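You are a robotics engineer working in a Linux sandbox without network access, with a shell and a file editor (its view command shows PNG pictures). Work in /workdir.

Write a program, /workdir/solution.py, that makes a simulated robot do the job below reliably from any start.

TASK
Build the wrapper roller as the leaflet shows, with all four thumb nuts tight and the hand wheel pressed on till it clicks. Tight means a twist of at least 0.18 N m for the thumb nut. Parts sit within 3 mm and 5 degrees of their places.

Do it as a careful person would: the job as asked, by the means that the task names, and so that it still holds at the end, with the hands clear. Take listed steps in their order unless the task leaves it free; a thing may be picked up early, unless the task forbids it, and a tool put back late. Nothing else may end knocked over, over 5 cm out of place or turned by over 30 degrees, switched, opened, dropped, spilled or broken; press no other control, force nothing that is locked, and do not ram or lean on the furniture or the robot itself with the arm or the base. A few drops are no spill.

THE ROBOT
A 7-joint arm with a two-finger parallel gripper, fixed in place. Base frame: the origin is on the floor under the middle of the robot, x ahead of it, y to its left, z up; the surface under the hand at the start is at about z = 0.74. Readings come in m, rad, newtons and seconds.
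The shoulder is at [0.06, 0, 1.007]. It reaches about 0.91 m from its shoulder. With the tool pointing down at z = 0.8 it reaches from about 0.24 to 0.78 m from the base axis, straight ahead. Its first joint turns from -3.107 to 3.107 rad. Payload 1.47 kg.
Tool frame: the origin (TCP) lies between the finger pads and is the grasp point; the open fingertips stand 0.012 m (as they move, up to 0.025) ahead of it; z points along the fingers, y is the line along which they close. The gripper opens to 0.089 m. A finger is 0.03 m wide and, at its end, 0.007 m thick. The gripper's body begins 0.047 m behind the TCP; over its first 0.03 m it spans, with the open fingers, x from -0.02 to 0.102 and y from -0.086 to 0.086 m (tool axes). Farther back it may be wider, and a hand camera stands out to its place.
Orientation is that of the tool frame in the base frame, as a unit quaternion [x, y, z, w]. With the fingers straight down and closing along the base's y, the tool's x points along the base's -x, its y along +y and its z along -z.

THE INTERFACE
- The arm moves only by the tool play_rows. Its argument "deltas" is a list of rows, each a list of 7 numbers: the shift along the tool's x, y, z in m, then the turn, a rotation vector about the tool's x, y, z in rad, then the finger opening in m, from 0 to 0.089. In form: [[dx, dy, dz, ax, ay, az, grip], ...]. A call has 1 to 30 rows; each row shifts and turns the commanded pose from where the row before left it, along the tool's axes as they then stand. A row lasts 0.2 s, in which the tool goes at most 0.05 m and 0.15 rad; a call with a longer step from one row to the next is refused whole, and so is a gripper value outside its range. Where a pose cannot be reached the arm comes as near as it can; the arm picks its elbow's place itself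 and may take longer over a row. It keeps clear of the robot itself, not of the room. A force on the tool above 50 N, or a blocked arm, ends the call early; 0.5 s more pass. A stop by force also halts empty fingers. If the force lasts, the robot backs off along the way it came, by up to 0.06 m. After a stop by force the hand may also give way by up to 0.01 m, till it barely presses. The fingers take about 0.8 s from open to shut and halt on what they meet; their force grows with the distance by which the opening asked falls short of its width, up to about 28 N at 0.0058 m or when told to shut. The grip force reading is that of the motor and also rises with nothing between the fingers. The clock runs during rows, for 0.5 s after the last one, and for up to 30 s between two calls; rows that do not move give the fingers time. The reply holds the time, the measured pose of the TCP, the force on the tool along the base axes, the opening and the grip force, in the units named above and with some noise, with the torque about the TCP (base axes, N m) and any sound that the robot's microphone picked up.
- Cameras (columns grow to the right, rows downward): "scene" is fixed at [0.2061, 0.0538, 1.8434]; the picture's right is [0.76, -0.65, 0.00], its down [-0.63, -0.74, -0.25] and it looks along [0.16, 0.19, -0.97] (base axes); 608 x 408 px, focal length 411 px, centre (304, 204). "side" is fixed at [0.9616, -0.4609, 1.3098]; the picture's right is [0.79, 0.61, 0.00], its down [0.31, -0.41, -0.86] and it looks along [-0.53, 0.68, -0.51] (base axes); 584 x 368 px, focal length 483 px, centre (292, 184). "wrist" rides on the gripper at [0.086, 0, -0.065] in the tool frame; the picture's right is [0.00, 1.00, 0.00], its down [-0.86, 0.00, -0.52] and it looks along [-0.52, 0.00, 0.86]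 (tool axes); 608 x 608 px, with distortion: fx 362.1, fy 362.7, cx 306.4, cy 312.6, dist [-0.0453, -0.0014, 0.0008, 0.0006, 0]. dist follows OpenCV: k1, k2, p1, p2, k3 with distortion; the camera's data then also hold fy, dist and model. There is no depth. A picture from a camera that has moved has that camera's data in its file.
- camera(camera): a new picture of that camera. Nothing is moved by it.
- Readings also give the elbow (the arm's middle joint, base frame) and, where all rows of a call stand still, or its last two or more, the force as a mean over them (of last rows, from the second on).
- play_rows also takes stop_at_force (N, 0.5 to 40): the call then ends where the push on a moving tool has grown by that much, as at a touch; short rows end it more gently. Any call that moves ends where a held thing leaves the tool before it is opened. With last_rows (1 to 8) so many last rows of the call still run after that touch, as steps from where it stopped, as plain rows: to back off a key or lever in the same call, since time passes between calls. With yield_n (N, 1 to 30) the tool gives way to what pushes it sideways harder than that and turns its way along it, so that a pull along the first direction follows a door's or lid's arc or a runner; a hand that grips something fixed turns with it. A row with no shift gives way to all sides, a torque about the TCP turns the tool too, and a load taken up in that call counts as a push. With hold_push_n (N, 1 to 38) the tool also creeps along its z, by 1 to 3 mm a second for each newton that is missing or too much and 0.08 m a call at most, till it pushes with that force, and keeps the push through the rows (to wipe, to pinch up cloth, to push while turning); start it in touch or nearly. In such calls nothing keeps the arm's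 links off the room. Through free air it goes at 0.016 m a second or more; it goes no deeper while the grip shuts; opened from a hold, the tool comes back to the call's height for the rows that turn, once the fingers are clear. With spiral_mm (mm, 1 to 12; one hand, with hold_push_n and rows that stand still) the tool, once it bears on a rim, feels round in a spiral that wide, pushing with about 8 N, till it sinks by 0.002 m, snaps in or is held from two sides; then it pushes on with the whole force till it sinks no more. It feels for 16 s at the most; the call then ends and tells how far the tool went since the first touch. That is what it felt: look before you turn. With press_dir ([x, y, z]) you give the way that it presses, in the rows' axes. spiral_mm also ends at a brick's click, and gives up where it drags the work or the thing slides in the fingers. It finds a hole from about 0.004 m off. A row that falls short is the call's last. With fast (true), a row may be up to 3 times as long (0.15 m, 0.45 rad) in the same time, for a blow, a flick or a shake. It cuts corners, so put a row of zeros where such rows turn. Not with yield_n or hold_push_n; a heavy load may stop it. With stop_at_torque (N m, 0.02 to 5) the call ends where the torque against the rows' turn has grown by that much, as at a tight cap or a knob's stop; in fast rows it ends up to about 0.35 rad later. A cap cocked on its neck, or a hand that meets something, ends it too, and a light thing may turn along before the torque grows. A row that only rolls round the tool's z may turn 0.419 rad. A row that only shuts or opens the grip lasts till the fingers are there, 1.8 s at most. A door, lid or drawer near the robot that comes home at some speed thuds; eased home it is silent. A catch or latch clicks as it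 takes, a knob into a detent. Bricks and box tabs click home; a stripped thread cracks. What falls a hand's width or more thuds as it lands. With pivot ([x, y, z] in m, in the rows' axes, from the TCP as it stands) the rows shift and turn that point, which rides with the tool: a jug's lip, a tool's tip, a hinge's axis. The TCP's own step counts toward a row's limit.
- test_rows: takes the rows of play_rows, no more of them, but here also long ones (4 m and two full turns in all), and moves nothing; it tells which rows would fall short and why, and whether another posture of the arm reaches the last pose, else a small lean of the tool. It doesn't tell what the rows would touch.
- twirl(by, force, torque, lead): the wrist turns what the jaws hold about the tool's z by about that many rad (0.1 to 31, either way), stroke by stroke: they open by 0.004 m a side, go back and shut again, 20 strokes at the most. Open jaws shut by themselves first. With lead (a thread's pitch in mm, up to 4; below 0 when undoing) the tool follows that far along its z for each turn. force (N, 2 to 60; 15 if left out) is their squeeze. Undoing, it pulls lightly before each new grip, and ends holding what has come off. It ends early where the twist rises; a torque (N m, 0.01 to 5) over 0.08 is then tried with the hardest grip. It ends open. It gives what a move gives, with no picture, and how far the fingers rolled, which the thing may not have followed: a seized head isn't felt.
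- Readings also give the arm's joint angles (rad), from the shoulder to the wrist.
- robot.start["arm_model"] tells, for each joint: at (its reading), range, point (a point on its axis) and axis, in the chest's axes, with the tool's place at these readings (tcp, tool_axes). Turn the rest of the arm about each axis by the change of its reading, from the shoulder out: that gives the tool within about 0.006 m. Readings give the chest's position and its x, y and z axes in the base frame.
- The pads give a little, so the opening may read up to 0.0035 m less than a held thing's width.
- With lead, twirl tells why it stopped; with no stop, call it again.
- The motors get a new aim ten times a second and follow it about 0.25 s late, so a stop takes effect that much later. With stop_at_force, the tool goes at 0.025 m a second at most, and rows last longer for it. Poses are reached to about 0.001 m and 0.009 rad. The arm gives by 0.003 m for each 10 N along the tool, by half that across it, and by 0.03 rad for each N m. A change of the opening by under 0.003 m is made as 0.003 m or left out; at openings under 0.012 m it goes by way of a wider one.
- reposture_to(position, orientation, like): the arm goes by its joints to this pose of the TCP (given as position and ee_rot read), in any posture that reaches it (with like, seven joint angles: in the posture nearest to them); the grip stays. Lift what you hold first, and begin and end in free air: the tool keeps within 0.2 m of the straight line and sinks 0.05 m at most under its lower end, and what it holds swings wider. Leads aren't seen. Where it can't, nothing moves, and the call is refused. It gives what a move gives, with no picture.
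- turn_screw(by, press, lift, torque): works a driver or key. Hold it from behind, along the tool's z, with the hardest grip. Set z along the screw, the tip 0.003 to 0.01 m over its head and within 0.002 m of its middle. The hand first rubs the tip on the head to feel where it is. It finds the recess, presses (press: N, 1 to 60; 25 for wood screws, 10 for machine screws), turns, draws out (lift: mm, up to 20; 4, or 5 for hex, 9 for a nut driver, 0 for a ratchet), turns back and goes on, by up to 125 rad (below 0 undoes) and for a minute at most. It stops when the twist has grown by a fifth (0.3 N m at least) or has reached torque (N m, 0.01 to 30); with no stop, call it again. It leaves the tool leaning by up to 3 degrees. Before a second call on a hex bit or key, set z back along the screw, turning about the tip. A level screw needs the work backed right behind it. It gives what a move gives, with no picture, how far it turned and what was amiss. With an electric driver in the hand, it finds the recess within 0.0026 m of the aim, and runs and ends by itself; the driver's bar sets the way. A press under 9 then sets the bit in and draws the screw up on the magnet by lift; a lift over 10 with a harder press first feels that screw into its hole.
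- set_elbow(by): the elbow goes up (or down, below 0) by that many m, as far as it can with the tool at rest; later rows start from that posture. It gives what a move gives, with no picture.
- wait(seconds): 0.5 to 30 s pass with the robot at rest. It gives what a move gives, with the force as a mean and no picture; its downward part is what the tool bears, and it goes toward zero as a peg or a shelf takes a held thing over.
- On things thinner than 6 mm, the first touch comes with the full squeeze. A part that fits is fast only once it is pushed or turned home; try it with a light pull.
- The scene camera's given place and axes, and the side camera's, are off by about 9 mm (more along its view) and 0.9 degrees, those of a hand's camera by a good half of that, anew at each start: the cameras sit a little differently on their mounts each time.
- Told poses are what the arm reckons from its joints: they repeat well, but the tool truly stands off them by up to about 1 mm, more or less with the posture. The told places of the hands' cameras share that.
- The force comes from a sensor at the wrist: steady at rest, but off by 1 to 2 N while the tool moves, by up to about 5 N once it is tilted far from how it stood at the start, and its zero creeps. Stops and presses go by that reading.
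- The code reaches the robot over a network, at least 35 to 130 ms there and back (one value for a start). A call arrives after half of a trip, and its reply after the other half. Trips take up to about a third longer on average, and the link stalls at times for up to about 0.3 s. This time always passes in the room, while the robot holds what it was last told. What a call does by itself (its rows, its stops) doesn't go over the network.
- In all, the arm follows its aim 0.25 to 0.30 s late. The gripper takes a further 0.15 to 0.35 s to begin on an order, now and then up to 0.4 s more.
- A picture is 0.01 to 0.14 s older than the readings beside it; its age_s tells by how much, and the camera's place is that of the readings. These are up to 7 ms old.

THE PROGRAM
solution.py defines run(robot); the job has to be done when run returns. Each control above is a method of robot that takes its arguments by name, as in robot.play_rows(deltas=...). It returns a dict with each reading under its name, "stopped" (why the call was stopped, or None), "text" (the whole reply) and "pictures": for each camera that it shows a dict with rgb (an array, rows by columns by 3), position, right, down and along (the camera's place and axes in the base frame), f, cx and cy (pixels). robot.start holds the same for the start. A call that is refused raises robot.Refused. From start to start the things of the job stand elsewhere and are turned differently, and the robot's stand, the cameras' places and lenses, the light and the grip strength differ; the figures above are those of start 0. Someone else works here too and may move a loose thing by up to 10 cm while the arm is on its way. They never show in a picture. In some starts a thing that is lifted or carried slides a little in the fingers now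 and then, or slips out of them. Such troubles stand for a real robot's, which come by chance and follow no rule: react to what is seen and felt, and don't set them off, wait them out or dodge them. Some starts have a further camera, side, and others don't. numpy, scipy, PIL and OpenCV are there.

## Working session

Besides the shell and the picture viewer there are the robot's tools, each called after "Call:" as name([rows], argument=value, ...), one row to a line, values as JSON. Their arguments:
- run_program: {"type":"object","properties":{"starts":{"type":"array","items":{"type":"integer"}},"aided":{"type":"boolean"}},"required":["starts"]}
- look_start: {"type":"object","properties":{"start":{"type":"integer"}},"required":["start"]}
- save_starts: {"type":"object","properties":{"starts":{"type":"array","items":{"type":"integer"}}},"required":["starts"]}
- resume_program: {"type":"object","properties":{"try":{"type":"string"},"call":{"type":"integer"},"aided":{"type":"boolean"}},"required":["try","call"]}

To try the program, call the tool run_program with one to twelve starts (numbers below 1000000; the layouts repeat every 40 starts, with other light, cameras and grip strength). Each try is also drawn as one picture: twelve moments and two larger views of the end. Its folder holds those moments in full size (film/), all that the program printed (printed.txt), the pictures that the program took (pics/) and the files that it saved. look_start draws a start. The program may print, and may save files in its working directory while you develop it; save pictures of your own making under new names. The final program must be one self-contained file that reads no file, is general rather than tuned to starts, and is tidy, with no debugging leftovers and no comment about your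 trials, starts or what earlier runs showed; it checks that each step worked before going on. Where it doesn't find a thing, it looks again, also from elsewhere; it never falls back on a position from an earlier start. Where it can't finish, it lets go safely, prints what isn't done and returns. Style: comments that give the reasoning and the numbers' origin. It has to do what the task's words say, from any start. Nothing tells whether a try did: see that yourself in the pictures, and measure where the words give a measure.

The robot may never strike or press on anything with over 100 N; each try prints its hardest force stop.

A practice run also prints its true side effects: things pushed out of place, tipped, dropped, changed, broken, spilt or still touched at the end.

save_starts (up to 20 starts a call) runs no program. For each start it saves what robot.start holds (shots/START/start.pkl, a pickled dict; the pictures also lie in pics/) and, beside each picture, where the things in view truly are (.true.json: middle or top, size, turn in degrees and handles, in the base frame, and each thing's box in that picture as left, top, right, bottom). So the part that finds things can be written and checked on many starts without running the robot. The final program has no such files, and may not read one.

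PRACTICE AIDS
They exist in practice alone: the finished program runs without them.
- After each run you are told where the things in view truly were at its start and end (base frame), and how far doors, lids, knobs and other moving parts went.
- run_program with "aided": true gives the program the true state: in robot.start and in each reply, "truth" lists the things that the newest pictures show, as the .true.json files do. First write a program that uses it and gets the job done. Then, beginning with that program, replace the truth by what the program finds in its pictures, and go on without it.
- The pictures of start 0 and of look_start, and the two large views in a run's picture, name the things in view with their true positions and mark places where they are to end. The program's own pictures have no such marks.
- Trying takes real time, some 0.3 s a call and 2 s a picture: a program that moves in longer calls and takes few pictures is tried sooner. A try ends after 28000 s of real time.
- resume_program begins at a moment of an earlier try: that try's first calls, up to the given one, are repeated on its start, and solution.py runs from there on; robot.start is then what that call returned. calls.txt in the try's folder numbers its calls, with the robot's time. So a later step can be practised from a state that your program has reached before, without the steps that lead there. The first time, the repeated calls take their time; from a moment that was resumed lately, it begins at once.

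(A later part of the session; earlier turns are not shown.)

View /tmp/ends.png

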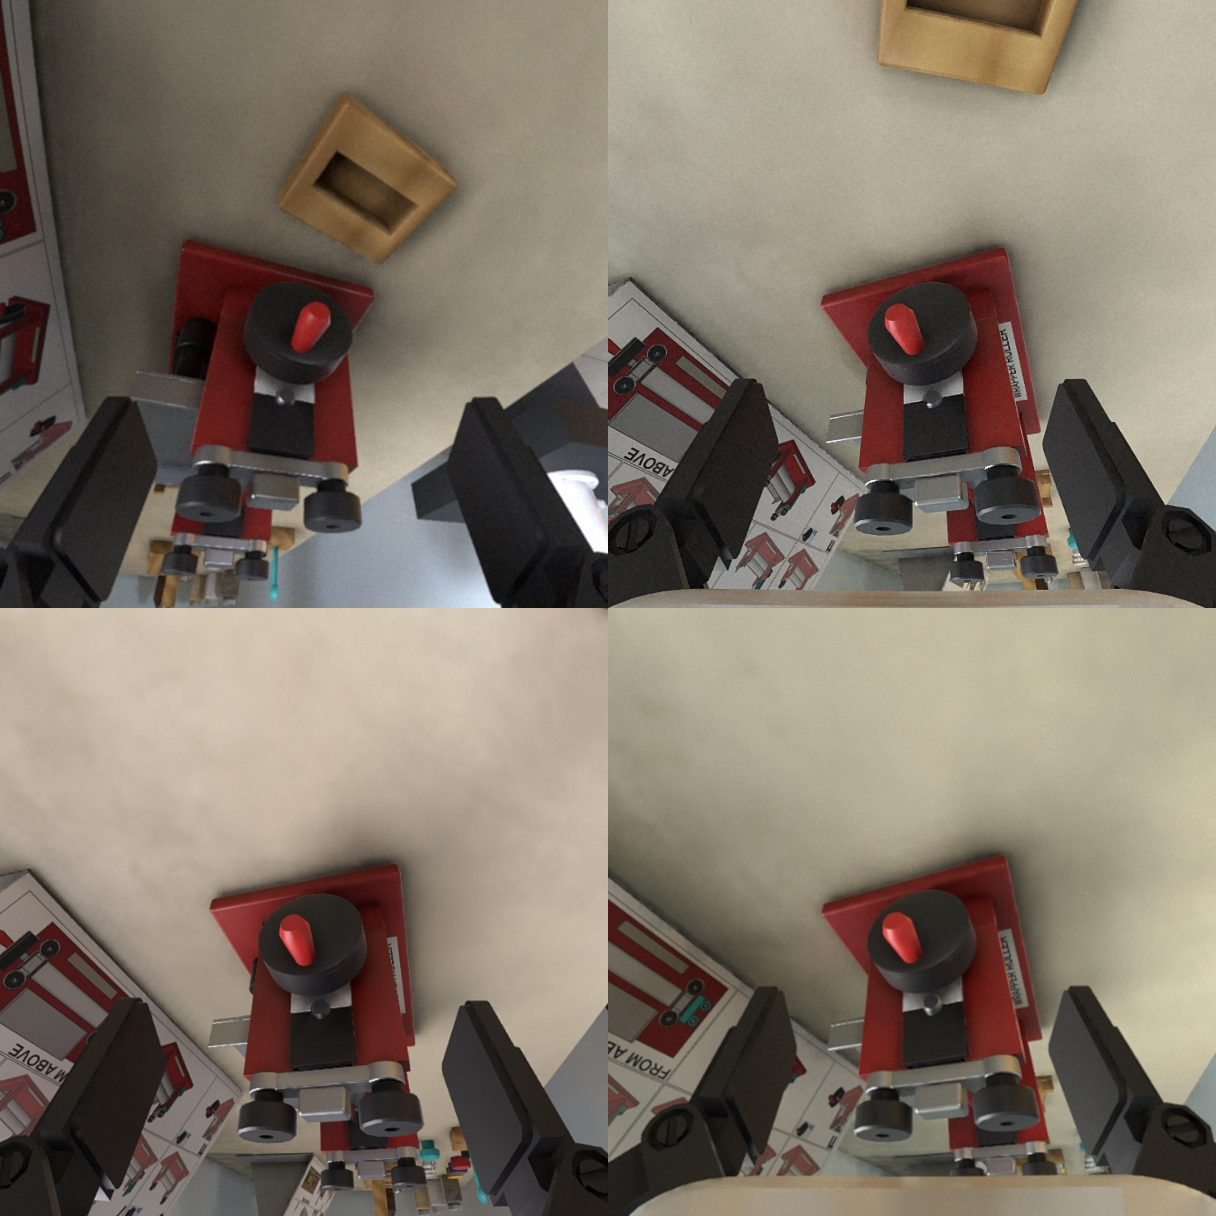

